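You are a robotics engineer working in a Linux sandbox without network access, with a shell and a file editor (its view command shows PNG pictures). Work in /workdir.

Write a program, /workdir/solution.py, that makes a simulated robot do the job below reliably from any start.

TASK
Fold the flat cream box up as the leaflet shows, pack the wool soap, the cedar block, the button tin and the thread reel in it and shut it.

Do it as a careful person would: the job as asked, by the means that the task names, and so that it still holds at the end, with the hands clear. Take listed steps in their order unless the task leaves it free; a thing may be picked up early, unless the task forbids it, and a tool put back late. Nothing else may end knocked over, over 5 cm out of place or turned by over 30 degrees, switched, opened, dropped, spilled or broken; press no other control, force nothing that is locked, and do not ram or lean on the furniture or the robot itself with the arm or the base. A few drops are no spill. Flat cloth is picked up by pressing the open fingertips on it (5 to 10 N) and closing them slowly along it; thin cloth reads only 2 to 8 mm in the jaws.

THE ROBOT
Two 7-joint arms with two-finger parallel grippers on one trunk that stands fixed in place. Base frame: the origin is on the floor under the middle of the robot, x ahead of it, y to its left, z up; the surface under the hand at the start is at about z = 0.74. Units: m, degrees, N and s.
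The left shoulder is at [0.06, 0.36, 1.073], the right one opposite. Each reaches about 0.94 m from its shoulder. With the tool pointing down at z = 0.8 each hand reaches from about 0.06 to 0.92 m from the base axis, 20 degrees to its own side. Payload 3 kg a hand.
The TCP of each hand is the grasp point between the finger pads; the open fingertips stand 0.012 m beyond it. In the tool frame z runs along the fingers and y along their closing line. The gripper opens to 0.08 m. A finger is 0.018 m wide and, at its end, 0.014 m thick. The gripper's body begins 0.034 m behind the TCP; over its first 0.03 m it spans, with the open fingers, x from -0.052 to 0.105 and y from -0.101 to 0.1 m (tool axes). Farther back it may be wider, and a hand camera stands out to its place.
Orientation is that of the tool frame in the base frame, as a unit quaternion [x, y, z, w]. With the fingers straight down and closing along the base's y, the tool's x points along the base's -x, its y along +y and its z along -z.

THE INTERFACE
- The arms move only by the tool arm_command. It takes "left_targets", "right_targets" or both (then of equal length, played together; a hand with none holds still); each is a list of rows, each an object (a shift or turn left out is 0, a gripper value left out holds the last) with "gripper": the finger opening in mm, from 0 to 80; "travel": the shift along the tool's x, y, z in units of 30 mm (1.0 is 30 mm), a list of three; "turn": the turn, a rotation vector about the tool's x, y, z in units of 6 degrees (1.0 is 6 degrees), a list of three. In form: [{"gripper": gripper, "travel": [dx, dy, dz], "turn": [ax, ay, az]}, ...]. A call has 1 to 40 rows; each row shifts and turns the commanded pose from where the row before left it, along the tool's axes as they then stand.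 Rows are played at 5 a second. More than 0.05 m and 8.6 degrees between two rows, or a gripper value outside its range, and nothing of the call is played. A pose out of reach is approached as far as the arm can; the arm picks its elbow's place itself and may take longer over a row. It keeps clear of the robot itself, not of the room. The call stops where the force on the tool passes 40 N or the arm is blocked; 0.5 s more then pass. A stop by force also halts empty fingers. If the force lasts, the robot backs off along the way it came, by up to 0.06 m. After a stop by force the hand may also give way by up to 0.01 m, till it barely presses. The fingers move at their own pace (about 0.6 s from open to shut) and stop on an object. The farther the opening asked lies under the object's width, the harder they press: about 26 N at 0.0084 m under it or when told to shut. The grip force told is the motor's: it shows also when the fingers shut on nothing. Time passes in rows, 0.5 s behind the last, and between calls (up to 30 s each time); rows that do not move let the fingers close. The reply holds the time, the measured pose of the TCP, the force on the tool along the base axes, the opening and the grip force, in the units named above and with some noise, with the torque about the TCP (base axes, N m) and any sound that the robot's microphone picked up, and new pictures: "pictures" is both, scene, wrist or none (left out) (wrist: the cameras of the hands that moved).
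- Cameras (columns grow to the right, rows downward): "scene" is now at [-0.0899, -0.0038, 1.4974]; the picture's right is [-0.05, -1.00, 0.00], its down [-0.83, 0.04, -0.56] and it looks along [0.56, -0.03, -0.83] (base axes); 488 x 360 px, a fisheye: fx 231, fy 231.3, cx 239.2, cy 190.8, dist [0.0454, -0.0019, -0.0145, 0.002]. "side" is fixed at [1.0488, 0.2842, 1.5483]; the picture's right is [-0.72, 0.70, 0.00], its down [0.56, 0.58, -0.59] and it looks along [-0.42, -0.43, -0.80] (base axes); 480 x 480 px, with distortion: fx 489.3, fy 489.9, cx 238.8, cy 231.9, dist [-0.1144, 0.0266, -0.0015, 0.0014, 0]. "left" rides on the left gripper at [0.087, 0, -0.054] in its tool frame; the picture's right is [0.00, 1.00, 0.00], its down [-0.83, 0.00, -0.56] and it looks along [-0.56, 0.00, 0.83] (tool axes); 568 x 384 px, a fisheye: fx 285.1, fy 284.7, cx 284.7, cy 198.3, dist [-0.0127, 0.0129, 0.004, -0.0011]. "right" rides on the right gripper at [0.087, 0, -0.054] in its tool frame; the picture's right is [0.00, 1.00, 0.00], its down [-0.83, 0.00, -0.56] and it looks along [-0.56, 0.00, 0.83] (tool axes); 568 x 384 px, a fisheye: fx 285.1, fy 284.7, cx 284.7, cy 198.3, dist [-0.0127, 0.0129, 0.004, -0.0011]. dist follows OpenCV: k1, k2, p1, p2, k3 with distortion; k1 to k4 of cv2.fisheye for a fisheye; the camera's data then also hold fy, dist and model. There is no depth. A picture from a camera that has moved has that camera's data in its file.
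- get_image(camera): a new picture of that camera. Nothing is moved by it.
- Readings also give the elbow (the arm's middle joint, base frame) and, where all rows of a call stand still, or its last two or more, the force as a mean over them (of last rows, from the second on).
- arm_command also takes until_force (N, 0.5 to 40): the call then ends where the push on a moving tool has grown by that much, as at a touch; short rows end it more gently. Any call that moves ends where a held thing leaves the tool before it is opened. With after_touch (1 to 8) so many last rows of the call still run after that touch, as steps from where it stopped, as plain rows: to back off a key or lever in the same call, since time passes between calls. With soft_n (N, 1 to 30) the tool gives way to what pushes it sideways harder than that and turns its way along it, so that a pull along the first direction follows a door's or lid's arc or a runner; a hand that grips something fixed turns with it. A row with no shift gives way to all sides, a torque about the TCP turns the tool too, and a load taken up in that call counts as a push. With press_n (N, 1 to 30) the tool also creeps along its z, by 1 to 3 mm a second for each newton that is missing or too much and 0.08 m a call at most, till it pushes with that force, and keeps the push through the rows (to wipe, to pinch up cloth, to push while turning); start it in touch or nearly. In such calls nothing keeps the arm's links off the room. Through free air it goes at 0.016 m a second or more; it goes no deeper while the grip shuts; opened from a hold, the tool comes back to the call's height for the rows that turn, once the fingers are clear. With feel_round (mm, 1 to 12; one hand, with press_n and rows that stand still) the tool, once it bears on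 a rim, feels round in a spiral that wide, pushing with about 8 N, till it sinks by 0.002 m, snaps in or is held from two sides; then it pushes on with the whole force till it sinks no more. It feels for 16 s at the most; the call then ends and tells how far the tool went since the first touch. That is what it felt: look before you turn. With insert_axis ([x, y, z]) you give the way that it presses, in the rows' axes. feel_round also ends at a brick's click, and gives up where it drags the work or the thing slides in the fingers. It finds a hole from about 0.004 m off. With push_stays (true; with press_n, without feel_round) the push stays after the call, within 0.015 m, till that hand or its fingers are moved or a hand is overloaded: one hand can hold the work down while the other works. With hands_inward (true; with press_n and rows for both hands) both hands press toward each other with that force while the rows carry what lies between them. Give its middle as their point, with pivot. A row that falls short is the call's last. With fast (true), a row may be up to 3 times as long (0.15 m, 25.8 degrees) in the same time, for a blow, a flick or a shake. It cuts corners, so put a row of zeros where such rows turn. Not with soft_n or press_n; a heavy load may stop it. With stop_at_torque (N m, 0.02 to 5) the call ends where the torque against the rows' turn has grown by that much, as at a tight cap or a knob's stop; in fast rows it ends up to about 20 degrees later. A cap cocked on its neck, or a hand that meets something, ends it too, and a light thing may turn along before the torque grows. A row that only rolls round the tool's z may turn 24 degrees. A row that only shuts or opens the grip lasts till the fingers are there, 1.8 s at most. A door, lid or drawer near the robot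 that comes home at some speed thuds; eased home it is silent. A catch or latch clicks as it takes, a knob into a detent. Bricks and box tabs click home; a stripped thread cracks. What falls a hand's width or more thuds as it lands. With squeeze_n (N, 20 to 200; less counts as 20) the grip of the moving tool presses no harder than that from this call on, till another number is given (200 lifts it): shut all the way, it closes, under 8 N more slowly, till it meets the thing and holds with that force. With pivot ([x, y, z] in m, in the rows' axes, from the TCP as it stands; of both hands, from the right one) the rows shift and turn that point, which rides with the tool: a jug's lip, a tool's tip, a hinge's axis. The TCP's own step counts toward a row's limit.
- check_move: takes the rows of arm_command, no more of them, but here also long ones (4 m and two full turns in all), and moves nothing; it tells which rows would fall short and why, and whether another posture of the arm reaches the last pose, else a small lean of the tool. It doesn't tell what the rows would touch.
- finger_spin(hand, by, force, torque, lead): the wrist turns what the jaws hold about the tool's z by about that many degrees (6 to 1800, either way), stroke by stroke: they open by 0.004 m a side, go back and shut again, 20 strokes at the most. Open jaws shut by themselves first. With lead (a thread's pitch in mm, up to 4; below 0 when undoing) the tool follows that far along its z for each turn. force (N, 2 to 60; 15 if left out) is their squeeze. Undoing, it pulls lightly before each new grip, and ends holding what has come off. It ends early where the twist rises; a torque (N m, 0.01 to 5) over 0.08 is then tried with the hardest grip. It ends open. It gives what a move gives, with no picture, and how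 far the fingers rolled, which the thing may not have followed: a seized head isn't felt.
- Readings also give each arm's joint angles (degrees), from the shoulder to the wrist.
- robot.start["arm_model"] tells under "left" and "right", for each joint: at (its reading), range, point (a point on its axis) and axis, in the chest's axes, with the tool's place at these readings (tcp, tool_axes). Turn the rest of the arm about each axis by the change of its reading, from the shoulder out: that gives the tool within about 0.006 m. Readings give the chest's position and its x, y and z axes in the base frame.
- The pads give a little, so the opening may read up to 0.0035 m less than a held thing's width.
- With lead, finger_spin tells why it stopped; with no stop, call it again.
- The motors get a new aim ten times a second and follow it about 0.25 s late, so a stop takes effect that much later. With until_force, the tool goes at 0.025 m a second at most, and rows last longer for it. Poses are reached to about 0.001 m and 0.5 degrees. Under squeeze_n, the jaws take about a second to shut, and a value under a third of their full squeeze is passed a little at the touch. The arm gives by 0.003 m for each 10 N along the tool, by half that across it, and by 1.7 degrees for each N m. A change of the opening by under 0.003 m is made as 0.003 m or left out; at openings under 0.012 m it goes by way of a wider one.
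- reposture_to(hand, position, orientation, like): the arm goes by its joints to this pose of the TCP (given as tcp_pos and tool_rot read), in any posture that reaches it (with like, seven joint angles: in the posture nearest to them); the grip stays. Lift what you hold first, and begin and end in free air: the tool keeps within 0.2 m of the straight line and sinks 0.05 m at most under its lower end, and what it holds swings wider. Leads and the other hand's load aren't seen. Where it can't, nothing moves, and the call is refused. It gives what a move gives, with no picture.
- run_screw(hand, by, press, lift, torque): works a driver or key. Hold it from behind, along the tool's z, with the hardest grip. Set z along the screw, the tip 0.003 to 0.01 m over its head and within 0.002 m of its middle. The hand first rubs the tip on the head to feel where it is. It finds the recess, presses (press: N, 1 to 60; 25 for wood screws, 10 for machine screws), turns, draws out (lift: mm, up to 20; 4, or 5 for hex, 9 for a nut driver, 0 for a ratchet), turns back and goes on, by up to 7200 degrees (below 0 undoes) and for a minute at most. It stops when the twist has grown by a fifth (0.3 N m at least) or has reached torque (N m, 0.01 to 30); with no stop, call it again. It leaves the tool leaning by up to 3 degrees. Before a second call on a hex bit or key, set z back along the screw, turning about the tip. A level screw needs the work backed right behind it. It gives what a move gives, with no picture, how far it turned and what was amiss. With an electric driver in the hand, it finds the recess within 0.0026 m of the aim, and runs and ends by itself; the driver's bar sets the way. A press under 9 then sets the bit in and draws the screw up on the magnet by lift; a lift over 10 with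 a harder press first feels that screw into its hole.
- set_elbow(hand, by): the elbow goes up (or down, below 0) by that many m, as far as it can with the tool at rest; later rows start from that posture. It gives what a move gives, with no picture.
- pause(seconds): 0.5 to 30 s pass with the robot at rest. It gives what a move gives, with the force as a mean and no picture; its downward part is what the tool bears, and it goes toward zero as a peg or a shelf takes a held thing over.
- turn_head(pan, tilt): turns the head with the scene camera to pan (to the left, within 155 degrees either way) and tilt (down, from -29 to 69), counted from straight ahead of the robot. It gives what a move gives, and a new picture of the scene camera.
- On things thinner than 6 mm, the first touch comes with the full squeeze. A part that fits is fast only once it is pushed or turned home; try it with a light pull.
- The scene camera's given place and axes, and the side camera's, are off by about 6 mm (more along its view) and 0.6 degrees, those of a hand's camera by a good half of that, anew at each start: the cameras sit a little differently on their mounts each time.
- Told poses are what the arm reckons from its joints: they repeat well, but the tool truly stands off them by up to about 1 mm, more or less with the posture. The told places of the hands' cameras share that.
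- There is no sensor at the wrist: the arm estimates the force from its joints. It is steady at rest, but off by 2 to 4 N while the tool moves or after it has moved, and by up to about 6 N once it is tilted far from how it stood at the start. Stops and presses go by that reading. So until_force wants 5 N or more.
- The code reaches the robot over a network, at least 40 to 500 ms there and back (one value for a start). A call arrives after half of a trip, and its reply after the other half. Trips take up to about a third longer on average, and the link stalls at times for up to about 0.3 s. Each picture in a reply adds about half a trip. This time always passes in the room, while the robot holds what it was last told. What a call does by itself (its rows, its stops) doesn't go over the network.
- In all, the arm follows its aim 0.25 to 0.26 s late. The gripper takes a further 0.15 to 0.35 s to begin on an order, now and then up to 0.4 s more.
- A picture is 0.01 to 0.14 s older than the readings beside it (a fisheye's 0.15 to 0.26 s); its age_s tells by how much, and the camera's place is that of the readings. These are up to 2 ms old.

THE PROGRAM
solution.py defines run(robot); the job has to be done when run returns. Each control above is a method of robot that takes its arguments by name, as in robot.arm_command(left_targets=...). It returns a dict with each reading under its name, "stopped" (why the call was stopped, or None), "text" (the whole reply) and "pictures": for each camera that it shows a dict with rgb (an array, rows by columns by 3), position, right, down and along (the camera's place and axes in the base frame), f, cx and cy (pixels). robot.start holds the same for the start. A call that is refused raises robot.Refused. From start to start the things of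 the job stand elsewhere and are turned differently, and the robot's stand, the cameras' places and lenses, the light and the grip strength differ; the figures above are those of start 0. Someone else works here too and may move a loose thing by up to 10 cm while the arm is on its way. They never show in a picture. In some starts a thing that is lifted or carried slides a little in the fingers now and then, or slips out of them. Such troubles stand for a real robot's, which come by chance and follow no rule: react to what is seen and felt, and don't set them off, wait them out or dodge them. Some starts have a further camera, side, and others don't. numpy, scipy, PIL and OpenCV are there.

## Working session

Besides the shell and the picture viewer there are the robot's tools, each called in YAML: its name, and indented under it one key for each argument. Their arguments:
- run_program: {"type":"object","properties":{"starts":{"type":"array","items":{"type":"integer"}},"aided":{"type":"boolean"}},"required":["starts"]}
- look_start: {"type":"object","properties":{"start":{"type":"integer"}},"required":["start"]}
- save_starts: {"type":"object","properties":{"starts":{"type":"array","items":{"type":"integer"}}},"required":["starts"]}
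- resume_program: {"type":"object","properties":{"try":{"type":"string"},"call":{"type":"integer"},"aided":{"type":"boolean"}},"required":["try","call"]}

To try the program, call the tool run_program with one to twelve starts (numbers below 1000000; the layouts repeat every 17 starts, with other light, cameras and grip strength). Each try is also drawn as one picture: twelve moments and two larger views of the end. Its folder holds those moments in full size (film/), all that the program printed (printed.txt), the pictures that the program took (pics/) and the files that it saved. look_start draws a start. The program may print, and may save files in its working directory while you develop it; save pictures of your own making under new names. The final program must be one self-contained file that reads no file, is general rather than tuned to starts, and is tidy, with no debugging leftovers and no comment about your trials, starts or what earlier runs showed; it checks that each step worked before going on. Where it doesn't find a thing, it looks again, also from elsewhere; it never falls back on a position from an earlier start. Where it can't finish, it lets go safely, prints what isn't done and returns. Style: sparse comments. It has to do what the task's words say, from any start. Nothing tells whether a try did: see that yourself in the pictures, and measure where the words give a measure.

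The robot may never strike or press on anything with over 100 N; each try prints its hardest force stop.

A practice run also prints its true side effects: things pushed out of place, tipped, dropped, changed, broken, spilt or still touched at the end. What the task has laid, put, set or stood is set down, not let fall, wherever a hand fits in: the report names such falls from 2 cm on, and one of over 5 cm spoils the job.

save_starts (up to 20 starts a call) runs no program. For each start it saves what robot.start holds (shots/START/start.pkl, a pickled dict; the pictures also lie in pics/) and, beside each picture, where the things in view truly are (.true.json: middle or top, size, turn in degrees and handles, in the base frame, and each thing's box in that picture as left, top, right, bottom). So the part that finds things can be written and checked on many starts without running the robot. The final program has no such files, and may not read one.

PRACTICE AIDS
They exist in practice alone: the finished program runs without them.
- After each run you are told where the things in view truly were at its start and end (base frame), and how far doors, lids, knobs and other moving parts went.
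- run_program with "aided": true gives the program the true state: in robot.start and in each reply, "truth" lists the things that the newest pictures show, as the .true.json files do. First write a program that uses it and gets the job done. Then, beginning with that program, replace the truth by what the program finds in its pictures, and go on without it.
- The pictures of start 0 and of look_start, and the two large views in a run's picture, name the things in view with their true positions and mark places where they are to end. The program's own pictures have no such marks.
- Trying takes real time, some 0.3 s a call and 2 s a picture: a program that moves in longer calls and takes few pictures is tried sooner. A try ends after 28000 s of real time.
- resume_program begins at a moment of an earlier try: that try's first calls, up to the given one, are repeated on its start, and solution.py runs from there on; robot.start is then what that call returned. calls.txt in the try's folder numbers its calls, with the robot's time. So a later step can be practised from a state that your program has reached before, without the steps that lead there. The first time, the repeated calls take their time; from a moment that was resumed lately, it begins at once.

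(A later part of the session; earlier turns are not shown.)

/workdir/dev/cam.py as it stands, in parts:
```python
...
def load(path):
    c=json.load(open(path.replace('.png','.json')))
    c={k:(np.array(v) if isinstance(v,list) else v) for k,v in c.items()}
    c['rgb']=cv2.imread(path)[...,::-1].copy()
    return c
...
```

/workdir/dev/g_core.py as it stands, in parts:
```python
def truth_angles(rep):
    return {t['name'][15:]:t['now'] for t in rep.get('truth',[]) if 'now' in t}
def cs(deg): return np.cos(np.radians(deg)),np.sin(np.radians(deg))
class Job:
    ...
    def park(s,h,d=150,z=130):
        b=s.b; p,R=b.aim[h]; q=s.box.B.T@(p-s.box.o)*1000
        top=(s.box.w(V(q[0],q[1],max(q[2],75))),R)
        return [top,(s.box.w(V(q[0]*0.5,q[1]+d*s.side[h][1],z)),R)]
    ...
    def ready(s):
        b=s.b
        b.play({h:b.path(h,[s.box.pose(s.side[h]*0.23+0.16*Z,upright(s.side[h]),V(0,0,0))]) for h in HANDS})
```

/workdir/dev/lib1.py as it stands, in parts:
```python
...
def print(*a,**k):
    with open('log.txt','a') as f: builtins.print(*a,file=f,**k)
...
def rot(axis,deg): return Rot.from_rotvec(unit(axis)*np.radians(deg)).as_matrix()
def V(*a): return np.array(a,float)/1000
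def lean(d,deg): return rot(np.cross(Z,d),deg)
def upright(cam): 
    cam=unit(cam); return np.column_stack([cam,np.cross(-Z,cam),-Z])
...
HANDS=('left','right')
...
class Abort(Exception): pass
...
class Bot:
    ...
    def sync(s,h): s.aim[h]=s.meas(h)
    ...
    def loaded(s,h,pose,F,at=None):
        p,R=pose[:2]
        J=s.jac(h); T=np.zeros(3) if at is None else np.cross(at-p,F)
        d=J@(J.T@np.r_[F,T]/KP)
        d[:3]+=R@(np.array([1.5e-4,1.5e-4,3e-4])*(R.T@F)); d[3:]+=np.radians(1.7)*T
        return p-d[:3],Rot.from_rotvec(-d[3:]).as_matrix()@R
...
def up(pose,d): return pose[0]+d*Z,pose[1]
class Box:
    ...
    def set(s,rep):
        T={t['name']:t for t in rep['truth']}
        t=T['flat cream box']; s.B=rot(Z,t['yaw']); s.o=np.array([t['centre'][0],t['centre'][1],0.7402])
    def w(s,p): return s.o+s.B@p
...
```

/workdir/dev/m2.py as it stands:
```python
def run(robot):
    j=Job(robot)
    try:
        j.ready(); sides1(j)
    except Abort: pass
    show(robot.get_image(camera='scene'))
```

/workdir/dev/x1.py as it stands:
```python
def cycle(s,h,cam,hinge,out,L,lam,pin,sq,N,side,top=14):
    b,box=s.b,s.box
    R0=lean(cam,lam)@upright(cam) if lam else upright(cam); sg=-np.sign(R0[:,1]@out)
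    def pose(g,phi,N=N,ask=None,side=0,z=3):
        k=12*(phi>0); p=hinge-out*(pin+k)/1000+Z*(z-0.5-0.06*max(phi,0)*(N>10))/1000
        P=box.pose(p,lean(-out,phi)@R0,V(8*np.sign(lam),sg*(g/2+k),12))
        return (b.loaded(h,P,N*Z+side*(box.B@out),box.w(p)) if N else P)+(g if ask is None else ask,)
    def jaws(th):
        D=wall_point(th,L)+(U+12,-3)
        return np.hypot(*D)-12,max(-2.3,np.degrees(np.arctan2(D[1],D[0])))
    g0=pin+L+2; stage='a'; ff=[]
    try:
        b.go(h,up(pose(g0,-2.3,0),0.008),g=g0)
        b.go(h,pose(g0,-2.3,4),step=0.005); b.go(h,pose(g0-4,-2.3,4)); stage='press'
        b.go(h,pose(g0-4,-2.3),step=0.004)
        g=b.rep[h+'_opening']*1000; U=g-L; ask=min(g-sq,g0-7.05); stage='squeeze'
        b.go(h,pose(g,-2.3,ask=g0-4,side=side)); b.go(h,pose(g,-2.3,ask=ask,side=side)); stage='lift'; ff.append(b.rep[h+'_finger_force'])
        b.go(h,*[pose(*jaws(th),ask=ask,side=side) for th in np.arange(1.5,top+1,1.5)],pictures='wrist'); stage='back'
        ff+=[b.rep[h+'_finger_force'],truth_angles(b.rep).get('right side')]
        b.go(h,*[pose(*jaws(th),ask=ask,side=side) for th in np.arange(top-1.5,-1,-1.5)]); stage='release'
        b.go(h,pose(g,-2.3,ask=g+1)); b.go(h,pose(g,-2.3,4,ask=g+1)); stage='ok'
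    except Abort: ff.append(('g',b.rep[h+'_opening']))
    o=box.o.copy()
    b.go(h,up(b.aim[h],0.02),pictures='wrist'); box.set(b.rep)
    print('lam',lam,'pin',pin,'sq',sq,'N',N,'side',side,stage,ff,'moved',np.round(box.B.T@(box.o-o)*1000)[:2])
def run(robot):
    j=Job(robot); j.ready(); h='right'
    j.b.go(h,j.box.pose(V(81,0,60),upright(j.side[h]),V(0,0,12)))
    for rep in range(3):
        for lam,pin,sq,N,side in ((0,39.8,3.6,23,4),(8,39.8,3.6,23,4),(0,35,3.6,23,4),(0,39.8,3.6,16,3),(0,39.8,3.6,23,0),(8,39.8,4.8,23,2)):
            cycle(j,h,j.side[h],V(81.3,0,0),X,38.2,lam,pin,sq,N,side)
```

```bash
cd /workdir/dev; cat > g_one.py <<'EOF'
def wall_point(th,r):
    c,n=cs(th); return np.array([r*c+1.5*n,1.5+r*n-1.5*c])
class Pinch:
    def __init__(s,job,h,cam,hinge,out,L,N=23,z0=3):
        s.j,s.b,s.box,s.h,s.hinge,s.out,s.L,s.N,s.z0=job,job.b,job.box,h,hinge,out,L,N,z0
        s.R0=upright(cam); s.sg=-np.sign(s.R0[:,1]@out); s.pin=s.U=min(78-L,42)
    def pose(s,g,phi,N=None,ask=None,side=0,dz=0):
        N=s.N if N is None else N; k=12*(phi>0)
        p=s.hinge-s.out*(s.pin+k)/1000+Z*(s.z0+dz-0.5-0.06*max(phi,0)*(N>10))/1000
        P=s.box.pose(p,lean(-s.out,phi)@s.R0,V(0,s.sg*(g/2+k),12))
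        return (s.b.loaded(s.h,P,N*Z+side*(s.box.B@s.out),s.box.w(p)) if N else P)+(g if ask is None else ask,)
    def jaws(s,th,m):
        D=wall_point(th,s.L)+(s.U+12,-3); a=np.degrees(np.arctan2(D[1],D[0])); d=np.hypot(*D)
        phi=float(np.clip(a-np.degrees(np.arcsin(m/d)),-2.3,25))
        if th<90+phi: return d*cs(a-phi)[0]-12,phi
        D=wall_point(th,min((s.U+12)*cs(25)[1]+2.2,s.L-m*0.6))+(s.U+12,-3)
        return np.hypot(*D)-12,np.degrees(np.arctan2(D[1],D[0]))
    def go(s,*rows,**kw): s.b.go(s.h,*rows,**kw)
    def log(s,t): s.j.log(s.h,'%s ff=%.1f'%(t,s.force()))
    def force(s): return s.b.rep[s.h+'_finger_force']
    def opening(s): return s.b.rep[s.h+'_opening']*1000
    def sweep(s,angles,m,ask,slack):
        rows=[]
        for th in angles:
            g,phi=s.jaws(th,m); want=s.jaws(th+3*(th>60),m)[0]+slack
            if ask>want: ask=min(ask-3.05,want-1.5)
            rows.append(s.pose(g,phi,ask=ask,side=4*(th<70)))
        s.go(*rows); s.log('up %d'%th)
        return ask
    def fold(s,t0,top,dwell=10):
        N=s.N; overlap=lambda t:float(np.clip(wall_point(t,s.L)[1]-1.3,0,15)) if t>3 else 0
        stages=[(t0,28)]*(t0<4.5)+[(max(t0,6),56)]*(t0<16)+[(t0 if t0>=16 else 22,top)]
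        m=overlap(t0); g,phi=s.jaws(t0,m); wide=min(80,g+(2 if t0<16 else 5))
        P=s.pose(wide,phi,0)
        s.go(up(P,0.07),up(P,0.012),g=wide); s.go(s.pose(wide,phi,4),step=0.005)
        near=wide-4 if t0<16 else g+0.3
        s.go(s.pose(near,phi,4)); s.go(s.pose(near,phi),step=0.004); s.log('pressed')
        if t0<16: s.U+=s.opening()-0.2-g
        for k,(a,e) in enumerate(stages):
            if k:
                g0,phi0,low=s.opening(),s.jaws(stages[k-1][1],m)[1],s.jaws(a+1,m)[1]+3
                m=overlap(a); g,phi=s.jaws(a,m); n=int(max(1,(g+3.5-g0)/3.05)); near=g+0.3
                back=[s.pose(g0+(g+3.5-g0)*i/n,phi0+(low-phi0)*i/n,N*0.7) for i in range(1,n+1) for _ in 'ab']
                s.go(*back,s.pose(g+3.5,phi,N*0.7),s.pose(g+3.5,phi),ang=2); s.go(s.pose(near,phi))
            g,phi=s.jaws(a,m); ask=min(g-(3.5 if a<16 else 2.7),near-3.05)
            s.go(s.pose(g,phi,ask=near,side=4)); s.go(s.pose(g,phi,ask=ask,side=4)); s.log('squeezed')
            if a<16 and s.force()<4.5: raise Abort()
            ask=s.sweep(np.arange(a+2,min(e,60)+0.1,2),m,ask,1 if e<30 else 0) if a<58 else ask
            if e<30 and s.force()<1.5: raise Abort()
        s.sweep(np.linspace(max(a,60),top,26)[1:],m,ask,0.3)
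        s.b.rep=s.b.r.pause(seconds=dwell); s.log('over')
        s.go(*[s.pose(*s.jaws(th,m),N*0.7) for th in np.arange(top-6,top*0.45,-6)]); g,phi=s.jaws(top*0.45,m)
        s.go(s.pose(g,8,N*0.5)); s.go(s.pose(g,8,0,dz=5)); s.go(s.pose(g,0,0,dz=57),pictures='wrist')
def onehand(s,h,cam,hinge,out,L,name,top,goal):
    t0=0
    for attempt in range(6):
        try: Pinch(s,h,cam,hinge,out,L).fold(t0,top)
        except Abort:
            b=s.b; b.sync(h); b.go(h,up(b.aim[h],0.004)); b.go(h,up(b.aim[h],0.002),g=80)
            b.go(h,s.box.pose(hinge+0.06*Z,upright(cam),V(0,0,12)),pictures='wrist')
        s.box.set(s.b.rep); s.log(h,'rest'); t0=truth_angles(s.b.rep)[name]
        if t0>goal: return
    raise Abort()
def sides1(s,top=152):
    h=HANDS[int(s.box.o[1]<0)]
    for sx in (1,-1):
        onehand(s,h,s.side[h],V(81.3*sx,0,0),sx*X,38.2,('right' if sx>0 else 'left')+' side',top,80)
    s.b.go(h,*s.park(h))
EOF
./mk lib1.py g_core.py g_front.py g_one.py m2.py
```

```text
(no output)
```

run_program:
  starts: [0]
  aided: true

```text
start 0: the program ran to its end; ended at 165 s after 106 calls; force stops 5, the hardest at 44 N; side effects: none; picture: runs/055_start0/film.png
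truly, at the start (base frame, m): flat cream box middle [0.593, -0.021, 0.741], turned -175.0 degrees; wool soap middle [0.826, 0.025, 0.749], turned -48.0 degrees; flat cream box inside top [0.593, -0.022, 0.743], turned -175.0 degrees; cedar block middle [0.783, -0.215, 0.749], turned -140.0 degrees; button tin middle [0.395, -0.03, 0.749], turned 49.0 degrees; thread reel middle [0.446, -0.148, 0.75], turned 32.0 degrees; flat cream box right lid wing middle [0.518, -0.198, 0.741], turned to 0.0 degrees (shut 90.0, open 0.0); flat cream box lid flap middle [0.615, -0.264, 0.741], turned to 0.0 degrees (shut 90.0, open 0.0); box leaflet middle [0.661, -0.431, 0.873], turned -180.0 degrees; flat cream box lid middle [0.608, -0.187, 0.741], turned to -0.0 degrees (shut 90.0, open 0.0); flat cream box right back ear middle [0.501, -0.115, 0.741], turned to 0.0 degrees (shut 90.0, open 0.0); flat cream box back wall middle [0.601, -0.107, 0.741], turned to -0.0 degrees (shut 90.0, open 0.0); flat cream box inner wall middle [0.581, 0.11, 0.741], turned to 0.0 degrees (shut 90.0, open 0.0); flat cream box left lid wing middle [0.7, -0.182, 0.741], turned to 0.0 degrees (shut 90.0, open 0.0); flat cream box right side middle [0.492, -0.03, 0.741], turned to 0.0 degrees (shut 90.0, open 0.0); flat cream box wall top middle [0.583, 0.088, 0.741], turned to -0.0 degrees (shut 90.0, open 0.0)
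truly, at the end (base frame, m): flat cream box middle [0.593, -0.02, 0.742], turned -174.0 degrees; wool soap middle [0.826, 0.025, 0.749], turned -48.0 degrees; flat cream box inside top [0.593, -0.021, 0.743], turned -174.0 degrees; cedar block middle [0.783, -0.215, 0.749], turned -140.0 degrees; button tin middle [0.395, -0.03, 0.749], turned 49.0 degrees; thread reel middle [0.446, -0.148, 0.75], turned 32.0 degrees; flat cream box left side middle [0.694, -0.01, 0.742], turned to -0.2 degrees (shut 90.0, open 0.0); flat cream box left back ear middle [0.702, -0.095, 0.742], turned to 1.0 degrees (shut 90.0, open 0.0); flat cream box left front ear middle [0.685, 0.077, 0.742], turned to 0.5 degrees (shut 90.0, open 0.0); flat cream box front wall middle [0.585, 0.066, 0.742], turned to 0.0 degrees (shut 90.0, open 0.0); flat cream box back wall middle [0.601, -0.106, 0.742], turned to -0.0 degrees (shut 90.0, open 0.0); flat cream box wall top middle [0.582, 0.089, 0.742], turned to -0.0 degrees (shut 90.0, open 0.0); flat cream box inner wall middle [0.58, 0.111, 0.742], turned to -0.0 degrees (shut 90.0, open 0.0); flat cream box right side middle [0.512, -0.028, 0.761], turned to 89.7 degrees (shut 90.0, open 0.0); flat cream box left lid wing middle [0.701, -0.18, 0.742], turned to 0.0 degrees (shut 90.0, open 0.0); flat cream box right back ear middle [0.511, -0.112, 0.761], turned to -24.3 degrees (shut 90.0, open 0.0)
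truly, parts that move: flat cream box right lid wing turns from 90 (shut) to 0 (open) degrees: 0 at the start, 0 to 0 on the way, 0 at the end; flat cream box lid flap turns from 90 (shut) to 0 (open) degrees: 0 at the start, 0 to 0 on the way, 0 at the end; flat cream box lid turns from 90 (shut) to 0 (open) degrees: -0 at the start, -0 to -0 on the way, -0 at the end; flat cream box right back ear turns from 90 (shut) to 0 (open) degrees: 0 at the start, -48.7 to 0.1 on the way, -24.3 at the end; flat cream box back wall turns from 90 (shut) to 0 (open) degrees: -0 at the start, -0 to -0 on the way, -0 at the end; flat cream box inner wall turns from 90 (shut) to 0 (open) degrees: 0 at the start, 0 to 0 on the way, -0 at the end; flat cream box left lid wing turns from 90 (shut) to 0 (open) degrees: 0 at the start, 0 to 0 on the way, 0 at the end; flat cream box right side turns from 90 (shut) to 0 (open) degrees: 0 at the start, 0 to 151.4 on the way, 89.7 at the end
```

```bash
cd /workdir; dev/lg "" 150
```

```text
pressed ff=0.1 t=9.2 r[79.9 -0.5  1.6] F=[ 3.6  2.  21.9] g=75.6  | 0.595, -0.02 -175.0
squeezed ff=7.2 t=11.3 r[79.6 -0.5  1.6] F=[ 6.3  2.2 23. ] g=75.2  | 0.595, -0.02 -175.0
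up 28 ff=0.0 t=14.7 r[76.1 -1.1 10. ] F=[ 3.   1.1 20. ] g=71.4  | 0.597, -0.02 -175.0
rest t=17.9 r[88.5  2.  51.1] F=[ 0.2  0.3 -0.7] g=80.1  | 0.598, -0.021 -175.0
STOP stopped in row 3 (right hand): the force on the tool passed its limit at 41 N (the readings are from after the stop); the commanded pose is now t
rest t=26.2 r[84.2  0.8 59.6] F=[ 0.6 -0.8  0.3] g=79.8  | 0.6, -0.02 -175.0, Rside=0.6
pressed ff=3.3 t=31.3 r[79.9 -0.3  1.8] F=[ 6.3  2.6 23.9] g=76.6  | 0.602, -0.02 -175.0
squeezed ff=10.2 t=33.5 r[79.8 -0.4  1.9] F=[ 5.7  2.2 21.4] g=76.6  | 0.602, -0.02 -175.0
up 26 ff=0.1 t=36.7 r[76.8 -0.7 10. ] F=[ 3.8  0.6 21.6] g=71.4  | 0.601, -0.02 -175.0, Rside=2.5
rest t=39.9 r[86.1  2.3 50.3] F=[-0.3  0.2  1.9] g=80.1  | 0.603, -0.02 -175.0, Rside=2.5
STOP stopped in row 3 (right hand): the force on the tool passed its limit at 40 N (the readings are from after the stop); the commanded pose is now t
rest t=48.5 r[83.9  0.7 59.1] F=[-0.6 -0.3  0.3] g=79.8  | 0.605, -0.019 -175.0, Rside=3.0
pressed ff=0.1 t=53.5 r[80.6 -0.8  2.5] F=[ 5.6  2.3 23.7] g=75.6  | 0.606, -0.019 -176.0, Rside=2.7
squeezed ff=10.2 t=55.7 r[80.3 -0.8  2.5] F=[ 6.7  1.3 21.5] g=75.2  | 0.607, -0.019 -176.0, Rside=2.8
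up 27 ff=5.1 t=58.7 r[78.5 -0.9 10.3] F=[ 6.5  1.7 23.5] g=73.5  | 0.607, -0.018 -176.0, Rside=24.0
squeezed ff=8.2 t=64.6 r[79.1 -1.2  2.2] F=[ 5.4  0.3 23.6] g=75.2  | 0.608, -0.018 -176.0, Rside=6.2
up 56 ff=8.2 t=70.8 r[71.3 -1.  18.4] F=[ 3.7 -0.9 26.3] g=66.1  | 0.608, -0.018 -176.0, Rside=54.5
squeezed ff=7.2 t=78.1 r[77.8 -1.1  2.3] F=[ 3.7  1.3 22.7] g=72.1  | 0.608, -0.018 -176.0, Rside=24.5
up 60 ff=4.3 t=83.1 r[71.6 -0.9 12.6] F=[ 2.1 -1.  21.6] g=62.6  | 0.608, -0.018 -176.0, Rside=60.3
up 152 ff=6.1 t=89.3 r[51.8 -1.  10.9] F=[ 5.4  1.1 29.7] g=19.6  | 0.607, -0.018 -175.0, Rbe=-27.8, Rfe=-27.8, Rside=146.5
over ff=3.2 t=99.9 r[51.1 -1.  10. ] F=[ 2.9 -0.4 26.2] g=18.5  | 0.607, -0.018 -175.0, Rbe=-48.7, Rfe=-48.7, Rside=151.4
rest t=106.2 r[76.1  0.3 58.6] F=[-0.4  1.3  0. ] g=59.8  | 0.609, -0.019 -175.0, Rbe=-24.3, Rfe=-24.3, Rside=89.9
pressed ff=1.4 t=111.8 r[-80.6   0.1   1.6] F=[-2.8  1.2 24.1] g=76.3  | 0.607, -0.019 -175.0, Rside=89.9
squeezed ff=7.6 t=114.0 r[-80.5   0.1   1.5] F=[-5.8  0.5 22.9] g=75.9  | 0.607, -0.019 -175.0, Rside=89.9
up 28 ff=0.0 t=117.4 r[-76.7   0.2   9.5] F=[-3.9  1.2 22.6] g=72.1  | 0.606, -0.019 -175.0, Rside=89.8
rest t=120.5 r[-85.5  -1.6  48.4] F=[-2.   0.8  1. ] g=79.8  | 0.601, -0.021 -175.0, Rside=89.8
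STOP stopped in row 3 (right hand): the force on the tool passed its limit at 44 N (the readings are from after the stop); the commanded pose is now t
rest t=128.4 r[-81.8   1.   58.6] F=[-0.4 -1.9  1.4] g=79.1  | 0.6, -0.02 -175.0, Rbe=-24.3, Rside=89.8
pressed ff=0.0 t=133.5 r[-81.4  -0.8   2.7] F=[ 0.2  0.1 21.1] g=75.9  | 0.6, -0.02 -175.0, Rside=89.8
squeezed ff=4.1 t=135.7 r[-81.1  -0.8   2.7] F=[-0.9  1.  22. ] g=73.5  | 0.6, -0.02 -175.0, Rside=89.8
rest t=139.1 r[-77.2   1.2  46.4] F=[-0.4  0.   0.2] g=80.1  | 0.599, -0.02 -175.0, Rbe=-24.3, Rside=89.8
STOP stopped in row 3 (right hand): the force on the tool passed its limit at 44 N (the readings are from after the stop); the commanded pose is now t
rest t=146.5 r[-78.3   0.8  58. ] F=[-1.7 -0.6  0.4] g=80.1  | 0.601, -0.019 -175.0, Lbe=0.9, Rbe=-24.3, Rside=89.8
pressed ff=1.0 t=151.6 r[-81.1   0.1   2.7] F=[-0.7  0.8 22.9] g=76.6  | 0.6, -0.019 -175.0, Lbe=0.9, Rside=89.8
squeezed ff=4.6 t=153.7 r[-81.1   0.    2.7] F=[-3.4  0.7 23.5] g=74.5  | 0.6, -0.019 -175.0, Lbe=0.9, Rside=89.7
up 28 ff=0.0 t=157.1 r[-78.3  -0.2  10.3] F=[-6.  -1.5 17.4] g=71.1  | 0.6, -0.019 -175.0, Lbe=0.9, Rside=89.7
rest t=160.3 r[-86.4   2.5  49. ] F=[-0.4 -1.5  1.3] g=80.1  | 0.592, -0.02 -174.0, Lbe=0.9, Rside=89.7
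STOP stopped in row 3 (right hand): the force on the tool passed its limit at 40 N (the readings are from after the stop); the commanded pose is now t
rest t=164.6 r[-80.1  -0.3  60.3] F=[ 0.  -0.8  0.9] g=80.1  | 0.593, -0.02 -174.0, Lbe=1.0, Rbe=-24.3, Rside=89.7
 | 0.593, -0.02 -174.0, Lbe=1.0, Rbe=-24.3, Rside=89.7
```

```bash
cd /workdir/dev; python3 - <<'EOF'
s=open('x1.py').read()
i=s.index('def run')
s=s[:i]+'''def run(robot):
    j=Job(robot); j.ready(); h=HANDS[int(j.box.o[1]<0)]
    j.b.go(h,j.box.pose(V(81,0,60),upright(j.side[h]),V(0,0,12)))
    for sq in (3.6,4.5,5.2,6,7,8,9):
        cycle(j,h,j.side[h],V(81.3,0,0),X,38.2,0,39.8,sq,23,3)
'''
s=s.replace("stage='lift'; ff.append(b.rep[h+'_finger_force'])","stage='lift'; ff+=[g,b.rep[h+'_opening']*1000,b.rep[h+'_finger_force']]")
s=s.replace("stage,ff,","stage,np.round(ff,1) if stage=='ok' else ff,")
open('x1.py','w').write(s)
EOF
./mk lib1.py g_core.py g_one.py x1.py
cat > lgs <<'EOF'
#!/bin/bash
n=$(ls /workdir/runs | tail -1 | cut -d_ -f1)
for d in $(ls -dv /workdir/runs/${2:-$n}_*); do echo "== $(basename $d)"; /workdir/dev/lg $d ${1:-150}; done
EOF
chmod +x lgs
```

```text
(no output)
```

run_program:
  starts: [1,7]
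  aided: true

```text
start 1: the program ran to its end; ended at 111 s after 67 calls; force stops 3, the hardest at 69 N; side effects: none; picture: runs/056_start1/film.png
truly, at the start (base frame, m): flat cream box middle [0.626, -0.014, 0.741], turned -172.0 degrees; wool soap middle [0.839, -0.043, 0.749], turned 42.0 degrees; flat cream box inside top [0.627, -0.015, 0.743], turned -172.0 degrees; cedar block middle [0.793, 0.032, 0.749], turned -13.0 degrees; button tin middle [0.42, 0.098, 0.749], turned 77.0 degrees; thread reel middle [0.426, -0.133, 0.75], turned 128.0 degrees; flat cream box right lid wing middle [0.559, -0.194, 0.741], turned to 0.0 degrees (shut 90.0, open 0.0); flat cream box right back ear middle [0.538, -0.112, 0.741], turned to 0.0 degrees (shut 90.0, open 0.0); flat cream box lid middle [0.649, -0.18, 0.741], turned to -0.0 degrees (shut 90.0, open 0.0); box leaflet middle [0.614, -0.45, 0.873], turned -171.0 degrees; flat cream box lid flap middle [0.659, -0.255, 0.741], turned to 0.0 degrees (shut 90.0, open 0.0); flat cream box back wall middle [0.638, -0.099, 0.741], turned to -0.0 degrees (shut 90.0, open 0.0); flat cream box inner wall middle [0.609, 0.117, 0.741], turned to 0.0 degrees (shut 90.0, open 0.0); flat cream box right side middle [0.526, -0.027, 0.741], turned to 0.0 degrees (shut 90.0, open 0.0); flat cream box wall top middle [0.612, 0.094, 0.741], turned to -0.0 degrees (shut 90.0, open 0.0); flat cream box left lid wing middle [0.74, -0.17, 0.741], turned to 0.0 degrees (shut 90.0, open 0.0)
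truly, at the end (base frame, m): flat cream box middle [0.699, -0.009, 0.742], turned -178.0 degrees; wool soap middle [0.858, -0.042, 0.749], turned 52.0 degrees; flat cream box inside top [0.699, -0.01, 0.743], turned -178.0 degrees; cedar block middle [0.845, 0.04, 0.749], turned 2.0 degrees; button tin middle [0.42, 0.098, 0.749], turned 77.0 degrees; thread reel middle [0.426, -0.133, 0.75], turned 128.0 degrees; flat cream box right side middle [0.597, -0.013, 0.742], turned to 1.3 degrees (shut 90.0, open 0.0); flat cream box right back ear middle [0.601, -0.098, 0.742], turned to 0.8 degrees (shut 90.0, open 0.0); flat cream box right front ear middle [0.594, 0.075, 0.742], turned to 0.0 degrees (shut 90.0, open 0.0); flat cream box back wall middle [0.702, -0.095, 0.742], turned to 0.0 degrees (shut 90.0, open 0.0); flat cream box front wall middle [0.695, 0.078, 0.742], turned to 0.1 degrees (shut 90.0, open 0.0); flat cream box wall top middle [0.694, 0.1, 0.742], turned to -0.0 degrees (shut 90.0, open 0.0); flat cream box inner wall middle [0.693, 0.123, 0.742], turned to -0.0 degrees (shut 90.0, open 0.0); flat cream box right lid wing middle [0.614, -0.182, 0.742], turned to 0.0 degrees (shut 90.0, open 0.0); flat cream box lid middle [0.706, -0.176, 0.742], turned to -0.0 degrees (shut 90.0, open 0.0); flat cream box left side middle [0.8, -0.004, 0.742], turned to 0.2 degrees (shut 90.0, open 0.0)
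truly, parts that move: flat cream box right lid wing turns from 90 (shut) to 0 (open) degrees: 0 at the start, 0 to 0 on the way, 0 at the end; flat cream box right back ear turns from 90 (shut) to 0 (open) degrees: 0 at the start, 0 to 0.8 on the way, 0.8 at the end; flat cream box lid turns from 90 (shut) to 0 (open) degrees: -0 at the start, -0.1 to -0 on the way, -0 at the end; flat cream box lid flap turns from 90 (shut) to 0 (open) degrees: 0 at the start, 0 to 0 on the way, 0 at the end; flat cream box back wall turns from 90 (shut) to 0 (open) degrees: -0 at the start, -0 to 0.1 on the way, 0 at the end; flat cream box inner wall turns from 90 (shut) to 0 (open) degrees: 0 at the start, 0 to 0 on the way, -0 at the end; flat cream box right side turns from 90 (shut) to 0 (open) degrees: 0 at the start, 0 to 10.7 on the way, 1.3 at the end; flat cream box wall top turns from 90 (shut) to 0 (open) degrees: -0 at the start, -0 to -0 on the way, -0 at the end

start 7: the program ran to its end; ended at 94 s after 67 calls; force stops 4, the hardest at 82 N; side effects: none; picture: runs/056_start7/film.png
truly, at the start (base frame, m): flat cream box middle [0.593, 0.107, 0.741], turned -180.0 degrees; wool soap middle [0.833, -0.011, 0.749], turned 116.0 degrees; flat cream box inside top [0.593, 0.105, 0.743], turned -180.0 degrees; cedar block middle [0.814, 0.106, 0.749], turned -40.0 degrees; button tin middle [0.41, 0.187, 0.749], turned -52.0 degrees; thread reel middle [0.399, -0.024, 0.75], turned 178.0 degrees; flat cream box right front ear middle [0.491, 0.194, 0.741], turned to 0.0 degrees (shut 90.0, open 0.0); flat cream box inner wall middle [0.592, 0.239, 0.741], turned to -0.0 degrees (shut 90.0, open 0.0); flat cream box wall top middle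 [0.592, 0.216, 0.741], turned to -0.0 degrees (shut 90.0, open 0.0); flat cream box front wall middle [0.592, 0.193, 0.741], turned to -0.0 degrees (shut 90.0, open 0.0); flat cream box right side middle [0.491, 0.106, 0.741], turned to 0.0 degrees (shut 90.0, open 0.0); box leaflet middle [0.584, -0.37, 0.873], turned -174.0 degrees; flat cream box right back ear middle [0.492, 0.021, 0.741], turned to 0.0 degrees (shut 90.0, open 0.0); flat cream box left front ear middle [0.693, 0.195, 0.741], turned to 0.0 degrees (shut 90.0, open 0.0); flat cream box lid flap middle [0.595, -0.137, 0.741], turned to 0.0 degrees (shut 90.0, open 0.0); flat cream box back wall middle [0.593, 0.021, 0.741], turned to -0.0 degrees (shut 90.0, open 0.0)
truly, at the end (base frame, m): flat cream box middle [0.644, 0.101, 0.742], turned 178.0 degrees; wool soap middle [0.833, -0.011, 0.749], turned 116.0 degrees; flat cream box inside top [0.644, 0.1, 0.743], turned 178.0 degrees; cedar block middle [0.814, 0.106, 0.749], turned -40.0 degrees; button tin middle [0.41, 0.187, 0.749], turned -52.0 degrees; thread reel middle [0.399, -0.024, 0.75], turned 178.0 degrees; flat cream box right side middle [0.543, 0.105, 0.742], turned to 1.1 degrees (shut 90.0, open 0.0); flat cream box right front ear middle [0.546, 0.192, 0.742], turned to 0.1 degrees (shut 90.0, open 0.0); flat cream box right back ear middle [0.54, 0.019, 0.742], turned to 0.9 degrees (shut 90.0, open 0.0); flat cream box front wall middle [0.647, 0.187, 0.742], turned to 0.3 degrees (shut 90.0, open 0.0); flat cream box back wall middle [0.641, 0.015, 0.742], turned to 0.1 degrees (shut 90.0, open 0.0); flat cream box wall top middle [0.648, 0.21, 0.742], turned to -0.0 degrees (shut 90.0, open 0.0); flat cream box inner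 wall middle [0.649, 0.233, 0.742], turned to -0.0 degrees (shut 90.0, open 0.0); flat cream box lid flap middle [0.635, -0.142, 0.742], turned to 0.0 degrees (shut 90.0, open 0.0); flat cream box right lid wing middle [0.546, -0.065, 0.742], turned to 0.0 degrees (shut 90.0, open 0.0); flat cream box lid middle [0.638, -0.066, 0.742], turned to -0.1 degrees (shut 90.0, open 0.0)
truly, parts that move: flat cream box right front ear turns from 90 (shut) to 0 (open) degrees: 0 at the start, 0 to 0.2 on the way, 0.1 at the end; flat cream box inner wall turns from 90 (shut) to 0 (open) degrees: -0 at the start, -0 to -0 on the way, -0 at the end; flat cream box wall top turns from 90 (shut) to 0 (open) degrees: -0 at the start, -0 to -0 on the way, -0 at the end; flat cream box front wall turns from 90 (shut) to 0 (open) degrees: -0 at the start, -0 to 0.3 on the way, 0.3 at the end; flat cream box right side turns from 90 (shut) to 0 (open) degrees: 0 at the start, 0 to 11.4 on the way, 1.1 at the end; flat cream box right back ear turns from 90 (shut) to 0 (open) degrees: 0 at the start, 0 to 0.9 on the way, 0.9 at the end; flat cream box left front ear turns from 90 (shut) to 0 (open) degrees: 0 at the start, 0 to 0 on the way, 0 at the end; flat cream box lid flap turns from 90 (shut) to 0 (open) degrees: 0 at the start, 0 to 0 on the way, 0 at the end
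```

```bash
cd /workdir; dev/lgs 130
```

```text
== 056_start1
lam 0 pin 39.8 sq 3.6 N 23 side 3 ok [75.9 75.3 13.6 11.2 10.7] moved [-6. -0.]
lam 0 pin 39.8 sq 4.5 N 23 side 3 ok [75.7 72.5  7.8  5.2 10. ] moved [-7. -0.]
STOP stopped in row 1 (right hand): the force on the tool passed its limit at 42 N (the readings are from after the stop); the com
lam 0 pin 39.8 sq 5.2 N 23 side 3 squeeze [('g', 0.0759)] moved [-9.  1.]
lam 0 pin 39.8 sq 6 N 23 side 3 ok [76.  70.1  0.1  0.2  0.6] moved [-10.  -0.]
STOP stopped in row 1 (right hand): the force on the tool passed its limit at 55 N (the readings are from after the stop); the com
lam 0 pin 39.8 sq 7 N 23 side 3 squeeze [('g', 0.0756)] moved [-14.   1.]
STOP stopped in row 1 (right hand): the force on the tool passed its limit at 69 N (the readings are from after the stop); the com
lam 0 pin 39.8 sq 8 N 23 side 3 squeeze [('g', 0.0745)] moved [-13.  -1.]
lam 0 pin 39.8 sq 9 N 23 side 3 ok [75.7 66.1  0.1  0.1  1.3] moved [-14.   0.]
== 056_start7
lam 0 pin 39.8 sq 3.6 N 23 side 3 ok [75.9 75.5 11.4  8.3 11.4] moved [-4.  0.]
lam 0 pin 39.8 sq 4.5 N 23 side 3 ok [77.7 75.1 11.2  0.1  0.1] moved [-1.  1.]
STOP stopped in row 1 (left hand): the force on the tool passed its limit at 40 N (the readings are from after the stop); the comm
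lam 0 pin 39.8 sq 5.2 N 23 side 3 squeeze [('g', 0.0762)] moved [-5.  0.]
STOP stopped in row 4 (left hand): the force on the tool passed its limit at 40 N (the readings are from after the stop); the comm
lam 0 pin 39.8 sq 6 N 23 side 3 lift [75.89999999999999, 72.2, 10.8, ('g', 0.0722)] moved [-7. -0.]
STOP stopped in row 1 (left hand): the force on the tool passed its limit at 51 N (the readings are from after the stop); the comm
lam 0 pin 39.8 sq 7 N 23 side 3 release [75.89999999999999, 68.8, 0.4, 0.1, 0.6, ('g', 0.0762)] moved [-6.  1.]
STOP stopped in row 1 (left hand): the force on the tool passed its limit at 82 N (the readings are from after the stop); the comm
lam 0 pin 39.8 sq 8 N 23 side 3 squeeze [('g', 0.0677)] moved [-12.   1.]
lam 0 pin 39.8 sq 9 N 23 side 3 ok [75.1 65.9  0.   0.   1.1] moved [-16.   2.]
```

```bash
cd /workdir/dev; python3 - <<'EOF'
import json,glob
L=[]
for i in range(17):
    T={}
    for f in glob.glob(f'/workdir/shots/{i}/pics/*.true.json'):
        d=json.load(open(f)); d=d if isinstance(d,list) else d.get('things',d)
        for t in d: T[t['name']]=t
    t=T['flat cream box']; L.append((t['centre'][0],t['centre'][1],t['yaw']))
print(L)
open('lay.py','w').write('LAY=%r\n'%L)
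EOF
cat > x2.py <<'EOF'
def run(robot):
    j=Job(robot); j.ready(); b=j.b; box=j.box; shown=0
    for i,(x,y,yaw) in enumerate(LAY):
        box.o=np.array([x,y,0.7402]); box.B=rot(Z,yaw)
        F,K=HANDS if (box.B@Y)[1]<0 else HANDS[::-1]; side={F:-Y,K:Y}; out=[]
        for sx in ((1,-1) if (box.B@X)[0]<0 else (-1,1)):
            for W,H in (HANDS,HANDS[::-1]):
                k=side[W][1]; res=''
                Ph=box.pose(V(-14*sx,-40*k,3),lean(side[H],23)@upright(side[H]),V(8,0,12))
                for (px,py,pz,al,lam) in ((131,12,0,-3,0),(131,12,0,-3,10),(122,30,28,8,10),(125,42,25,10,20),(68,42,14,0,20)):
                    R=lean(sx*X,al+1e-3)@lean(side[W],lam+1e-3)@upright(side[W])
                    Pw=box.pose(V(px*sx,py*k,pz),R,V(0,0,12))
                    rep=robot.check_move(**{W+'_targets':b.rows(b.aim[W],[up(Pw,0.06),Pw]),H+'_targets':b.rows(b.aim[H],[up(Ph,0.06),Ph])})
                    t=rep['text']
                    c='.' if 'short' not in t or 'no row' in t.lower() else 'A' if 'other arm' in t or 'robot' in t else 'R'
                    if shown<3 and (shown==0 or c!='.'): print(t[:600],[k for k in rep]); shown+=1
                    res+=c
                out.append(W[0]+':'+res)
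        print(i,(x,y,yaw),'near',out[:2],'far',out[2:])
        if i==1: break
EOF
./mk lib1.py g_core.py lay.py x2.py
```

```text
[(0.593, -0.021, -175.0), (0.626, -0.014, -172.0), (0.574, 0.049, -166.0), (0.524, -0.079, 169.0), (0.627, 0.084, -8.0), (0.611, 0.008, 154.0), (0.642, 0.014, 157.0), (0.593, 0.107, -180.0), (0.553, 0.043, -178.0), (0.631, -0.127, 159.0), (0.627, -0.09, 164.0), (0.568, -0.014, -156.0), (0.56, -0.05, -178.0), (0.659, 0.004, -172.0), (0.585, -0.102, 166.0), (0.684, 0.075, 160.0), (0.567, 0.008, -179.0)]
```

run_program:
  starts: [0]
  aided: true

```text
start 0: the program ran to its end; ended at 8 s after 41 calls; force stops 0; side effects: none; picture: runs/057_start0/film.png
truly, at the start (base frame, m): flat cream box middle [0.593, -0.021, 0.741], turned -175.0 degrees; wool soap middle [0.826, 0.025, 0.749], turned -48.0 degrees; flat cream box inside top [0.593, -0.022, 0.743], turned -175.0 degrees; cedar block middle [0.783, -0.215, 0.749], turned -140.0 degrees; button tin middle [0.395, -0.03, 0.749], turned 49.0 degrees; thread reel middle [0.446, -0.148, 0.75], turned 32.0 degrees; flat cream box right lid wing middle [0.518, -0.198, 0.741], turned to 0.0 degrees (shut 90.0, open 0.0); flat cream box lid flap middle [0.615, -0.264, 0.741], turned to 0.0 degrees (shut 90.0, open 0.0); box leaflet middle [0.661, -0.431, 0.873], turned -180.0 degrees; flat cream box lid middle [0.608, -0.187, 0.741], turned to -0.0 degrees (shut 90.0, open 0.0); flat cream box right back ear middle [0.501, -0.115, 0.741], turned to 0.0 degrees (shut 90.0, open 0.0); flat cream box back wall middle [0.601, -0.107, 0.741], turned to -0.0 degrees (shut 90.0, open 0.0); flat cream box inner wall middle [0.581, 0.11, 0.741], turned to 0.0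 degrees (shut 90.0, open 0.0); flat cream box left lid wing middle [0.7, -0.182, 0.741], turned to 0.0 degrees (shut 90.0, open 0.0); flat cream box right side middle [0.492, -0.03, 0.741], turned to 0.0 degrees (shut 90.0, open 0.0); flat cream box wall top middle [0.583, 0.088, 0.741], turned to -0.0 degrees (shut 90.0, open 0.0)
truly, at the end (base frame, m): flat cream box middle [0.593, -0.021, 0.741], turned -175.0 degrees; wool soap middle [0.826, 0.025, 0.749], turned -48.0 degrees; flat cream box inside top [0.593, -0.022, 0.743], turned -175.0 degrees; cedar block middle [0.783, -0.215, 0.749], turned -140.0 degrees; button tin middle [0.395, -0.03, 0.749], turned 49.0 degrees; thread reel middle [0.446, -0.148, 0.75], turned 32.0 degrees; flat cream box lid flap middle [0.615, -0.264, 0.741], turned to 0.0 degrees (shut 90.0, open 0.0); flat cream box lid middle [0.608, -0.187, 0.741], turned to -0.0 degrees (shut 90.0, open 0.0); flat cream box inner wall middle [0.581, 0.11, 0.741], turned to 0.0 degrees (shut 90.0, open 0.0); flat cream box right lid wing middle [0.518, -0.198, 0.741], turned to 0.0 degrees (shut 90.0, open 0.0); flat cream box left lid wing middle [0.7, -0.182, 0.741], turned to 0.0 degrees (shut 90.0, open 0.0); box leaflet middle [0.661, -0.431, 0.873], turned -180.0 degrees; flat cream box wall top middle [0.583, 0.088, 0.741], turned to -0.0 degrees (shut 90.0, open 0.0); flat cream box back wall middle [0.601, -0.107, 0.741], turned to -0.0 degrees (shut 90.0, open 0.0); flat cream box front wall middle [0.585, 0.065, 0.741], turned to -0.0 degrees (shut 90.0, open 0.0); flat cream box left front ear middle [0.686, 0.075, 0.741], turned to -0.0 degrees (shut 90.0, open 0.0)
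truly, parts that move: flat cream box right lid wing turns from 90 (shut) to 0 (open) degrees: 0 at the start, 0 to 0 on the way, 0 at the end; flat cream box lid flap turns from 90 (shut) to 0 (open) degrees: 0 at the start, 0 to 0 on the way, 0 at the end; flat cream box lid turns from 90 (shut) to 0 (open) degrees: -0 at the start, -0 to -0 on the way, -0 at the end; flat cream box right back ear turns from 90 (shut) to 0 (open) degrees: 0 at the start, 0 to 0 on the way, 0 at the end; flat cream box back wall turns from 90 (shut) to 0 (open) degrees: -0 at the start, -0 to -0 on the way, -0 at the end; flat cream box inner wall turns from 90 (shut) to 0 (open) degrees: 0 at the start, 0 to 0 on the way, 0 at the end; flat cream box left lid wing turns from 90 (shut) to 0 (open) degrees: 0 at the start, 0 to 0 on the way, 0 at the end; flat cream box right side turns from 90 (shut) to 0 (open) degrees: 0 at the start, 0 to 0 on the way, 0 at the end
```

```bash
cd /workdir; dev/lg "" 900; grep -h STOP runs/040*/log.txt | cut -c1-420 | head -5
```

```text
left hand would fall short: row 1 (row 1: the arm would meet the other arm; short by 0.024 m and 0.0 degrees; another posture of the arm reaches the last pose) ['stopped', 'text', 'left hand would fall short', 'truth', 'pictures']
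0 (0.593, -0.021, -175.0) near ['l:A....', 'r:.....'] far ['l:.....', 'r:.....']
left hand would fall short: row 1 (row 1: the arm would meet the other arm; short by 0.033 m and 1.0 degrees; another posture of the arm reaches the last pose) ['stopped', 'text', 'left hand would fall short', 'truth', 'pictures']
left hand would fall short: row 1 (row 1: the arm would meet the other arm; short by 0.016 m and 2.0 degrees; another posture of the arm reaches the last pose) ['stopped', 'text', 'left hand would fall short', 'truth', 'pictures']
1 (0.626, -0.014, -172.0) near ['l:A....', 'r:.....'] far ['l:.....', 'r:A....']
STOP stopped in row 6 (left hand): the force on the tool passed its limit at 40 N (the readings are from after the stop); the commanded pose is now the measured one []
STOP stopped in row 6 (left hand): the force on the tool passed its limit at 40 N (the readings are from after the stop); the commanded pose is now the measured one []
STOP  ['right hand out of reach, approached as far as the arm can: row 8 (row 8: the arm would meet the other arm; short by 0.026 m and 0.0 degrees)']
STOP  ['right hand out of reach, approached as far as the arm can: row 8 (row 8: the arm would meet the other arm; short by 0.013 m and 0.0 degrees)']
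STOP  ['right hand out of reach, approached as far as the arm can: row 1 (row 1: the arm is stretched; short by 0.017 m and 2.0 degrees)']
```

```bash
cd /workdir/dev; cat > x2.py <<'EOF'
import re
def run(robot):
    j=Job(robot); j.ready(); b=j.b; box=j.box
    for i,(x,y,yaw) in enumerate(LAY):
        box.o=np.array([x,y,0.7402]); box.B=rot(Z,yaw)
        F,K=HANDS if (box.B@Y)[1]<0 else HANDS[::-1]; side={F:-Y,K:Y}; out=[]
        for sx in ((1,-1) if (box.B@X)[0]<0 else (-1,1)):
            for W,H in (HANDS,HANDS[::-1]):
                k=side[W][1]; res=[]
                Ph=box.pose(V(-14*sx,-30*k,3),lean(side[H],23)@upright(side[H]),V(8,0,12))
                for (px,py,pz,al,lam) in ((135,12,0,-3,0),(135,12,0,-3,12),(128,42,25,10,20),(68,42,14,0,20)):
                    R=lean(sx*X,al+1e-3)@lean(side[W],lam+1e-3)@upright(side[W])
                    Pw=box.pose(V(px*sx,py*k,pz),R,V(0,0,12))
                    rep=robot.check_move(**{W+'_targets':b.rows(b.aim[W],[up(Pw,0.05),Pw]),H+'_targets':b.rows(b.aim[H],[Ph,Ph])})
                    t=rep['text']; m=re.findall(r'short by ([0-9.]+) m',t)
                    res.append('.' if not m else ('A' if 'other arm' in t else 'S' if 'stretched' in t else 'J')+str(int(1000*max(map(float,m)))))
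                out.append(W[0]+':'+','.join(res))
        print(i,(x,y,yaw),'near',*out[:2],'far',*out[2:])
EOF
./mk lib1.py g_core.py lay.py x2.py
```

```text
(no output)
```

run_program:
  starts: [0]
  aided: false

```text
start 0: the program crashed; ended at 0 s after 0 calls; force stops 0; side effects: none; picture: runs/058_start0/film.png
truly, at the start (base frame, m): flat cream box middle [0.593, -0.021, 0.741], turned -175.0 degrees; wool soap middle [0.826, 0.025, 0.749], turned -48.0 degrees; flat cream box inside top [0.593, -0.022, 0.743], turned -175.0 degrees; cedar block middle [0.783, -0.215, 0.749], turned -140.0 degrees; button tin middle [0.395, -0.03, 0.749], turned 49.0 degrees; thread reel middle [0.446, -0.148, 0.75], turned 32.0 degrees; flat cream box right lid wing middle [0.518, -0.198, 0.741], turned to 0.0 degrees (shut 90.0, open 0.0); flat cream box lid flap middle [0.615, -0.264, 0.741], turned to 0.0 degrees (shut 90.0, open 0.0); box leaflet middle [0.661, -0.431, 0.873], turned -180.0 degrees; flat cream box lid middle [0.608, -0.187, 0.741], turned to -0.0 degrees (shut 90.0, open 0.0); flat cream box right back ear middle [0.501, -0.115, 0.741], turned to 0.0 degrees (shut 90.0, open 0.0); flat cream box back wall middle [0.601, -0.107, 0.741], turned to -0.0 degrees (shut 90.0, open 0.0); flat cream box inner wall middle [0.581, 0.11, 0.741], turned to 0.0 degrees (shut 90.0, open 0.0); flat cream box left lid wing middle [0.7, -0.182, 0.741], turned to 0.0 degrees (shut 90.0, open 0.0); flat cream box right side middle [0.492, -0.03, 0.741], turned to 0.0 degrees (shut 90.0, open 0.0); flat cream box wall top middle [0.583, 0.088, 0.741], turned to -0.0 degrees (shut 90.0, open 0.0)
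truly, at the end (base frame, m): flat cream box middle [0.593, -0.021, 0.741], turned -175.0 degrees; wool soap middle [0.826, 0.025, 0.749], turned -48.0 degrees; flat cream box inside top [0.593, -0.022, 0.743], turned -175.0 degrees; cedar block middle [0.783, -0.215, 0.749], turned -140.0 degrees; button tin middle [0.395, -0.03, 0.749], turned 49.0 degrees; thread reel middle [0.446, -0.148, 0.75], turned 32.0 degrees; flat cream box right lid wing middle [0.518, -0.198, 0.741], turned to 0.0 degrees (shut 90.0, open 0.0); flat cream box lid flap middle [0.615, -0.264, 0.741], turned to 0.0 degrees (shut 90.0, open 0.0); box leaflet middle [0.661, -0.431, 0.873], turned -180.0 degrees; flat cream box lid middle [0.608, -0.187, 0.741], turned to -0.0 degrees (shut 90.0, open 0.0); flat cream box right back ear middle [0.501, -0.115, 0.741], turned to 0.0 degrees (shut 90.0, open 0.0); flat cream box back wall middle [0.601, -0.107, 0.741], turned to -0.0 degrees (shut 90.0, open 0.0); flat cream box inner wall middle [0.581, 0.11, 0.741], turned to 0.0 degrees (shut 90.0, open 0.0); flat cream box left lid wing middle [0.7, -0.182, 0.741], turned to 0.0 degrees (shut 90.0, open 0.0); flat cream box right side middle [0.492, -0.03, 0.741], turned to 0.0 degrees (shut 90.0, open 0.0); flat cream box wall top middle [0.583, 0.088, 0.741], turned to -0.0 degrees (shut 90.0, open 0.0)
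truly, parts that move: flat cream box right lid wing turns from 90 (shut) to 0 (open) degrees: 0 at the start, 0 to 0 on the way, 0 at the end; flat cream box lid flap turns from 90 (shut) to 0 (open) degrees: 0 at the start, 0 to 0 on the way, 0 at the end; flat cream box lid turns from 90 (shut) to 0 (open) degrees: -0 at the start, -0 to -0 on the way, -0 at the end; flat cream box right back ear turns from 90 (shut) to 0 (open) degrees: 0 at the start, 0 to 0 on the way, 0 at the end; flat cream box back wall turns from 90 (shut) to 0 (open) degrees: -0 at the start, -0 to -0 on the way, -0 at the end; flat cream box inner wall turns from 90 (shut) to 0 (open) degrees: 0 at the start, 0 to 0 on the way, 0 at the end; flat cream box left lid wing turns from 90 (shut) to 0 (open) degrees: 0 at the start, 0 to 0 on the way, 0 at the end; flat cream box right side turns from 90 (shut) to 0 (open) degrees: 0 at the start, 0 to 0 on the way, 0 at the end
Traceback (most recent call last):
  File "solution.py", line 213, in run
    j=Job(robot); j.ready(); b=j.b; box=j.box
  File "solution.py", line 130, in __init__
    s.b=Bot(robot); s.box=Box(robot.start); s.held={}
                          ~~~^^^^^^^^^^^^^
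  File "solution.py", line 104, in __init__
    def __init__(s,rep): s.set(rep)
                         ~~~~~^^^^^
  File "solution.py", line 106, in set
    T={t['name']:t for t in rep['truth']}
                            ~~~^^^^^^^^^
KeyError: 'truth'
```

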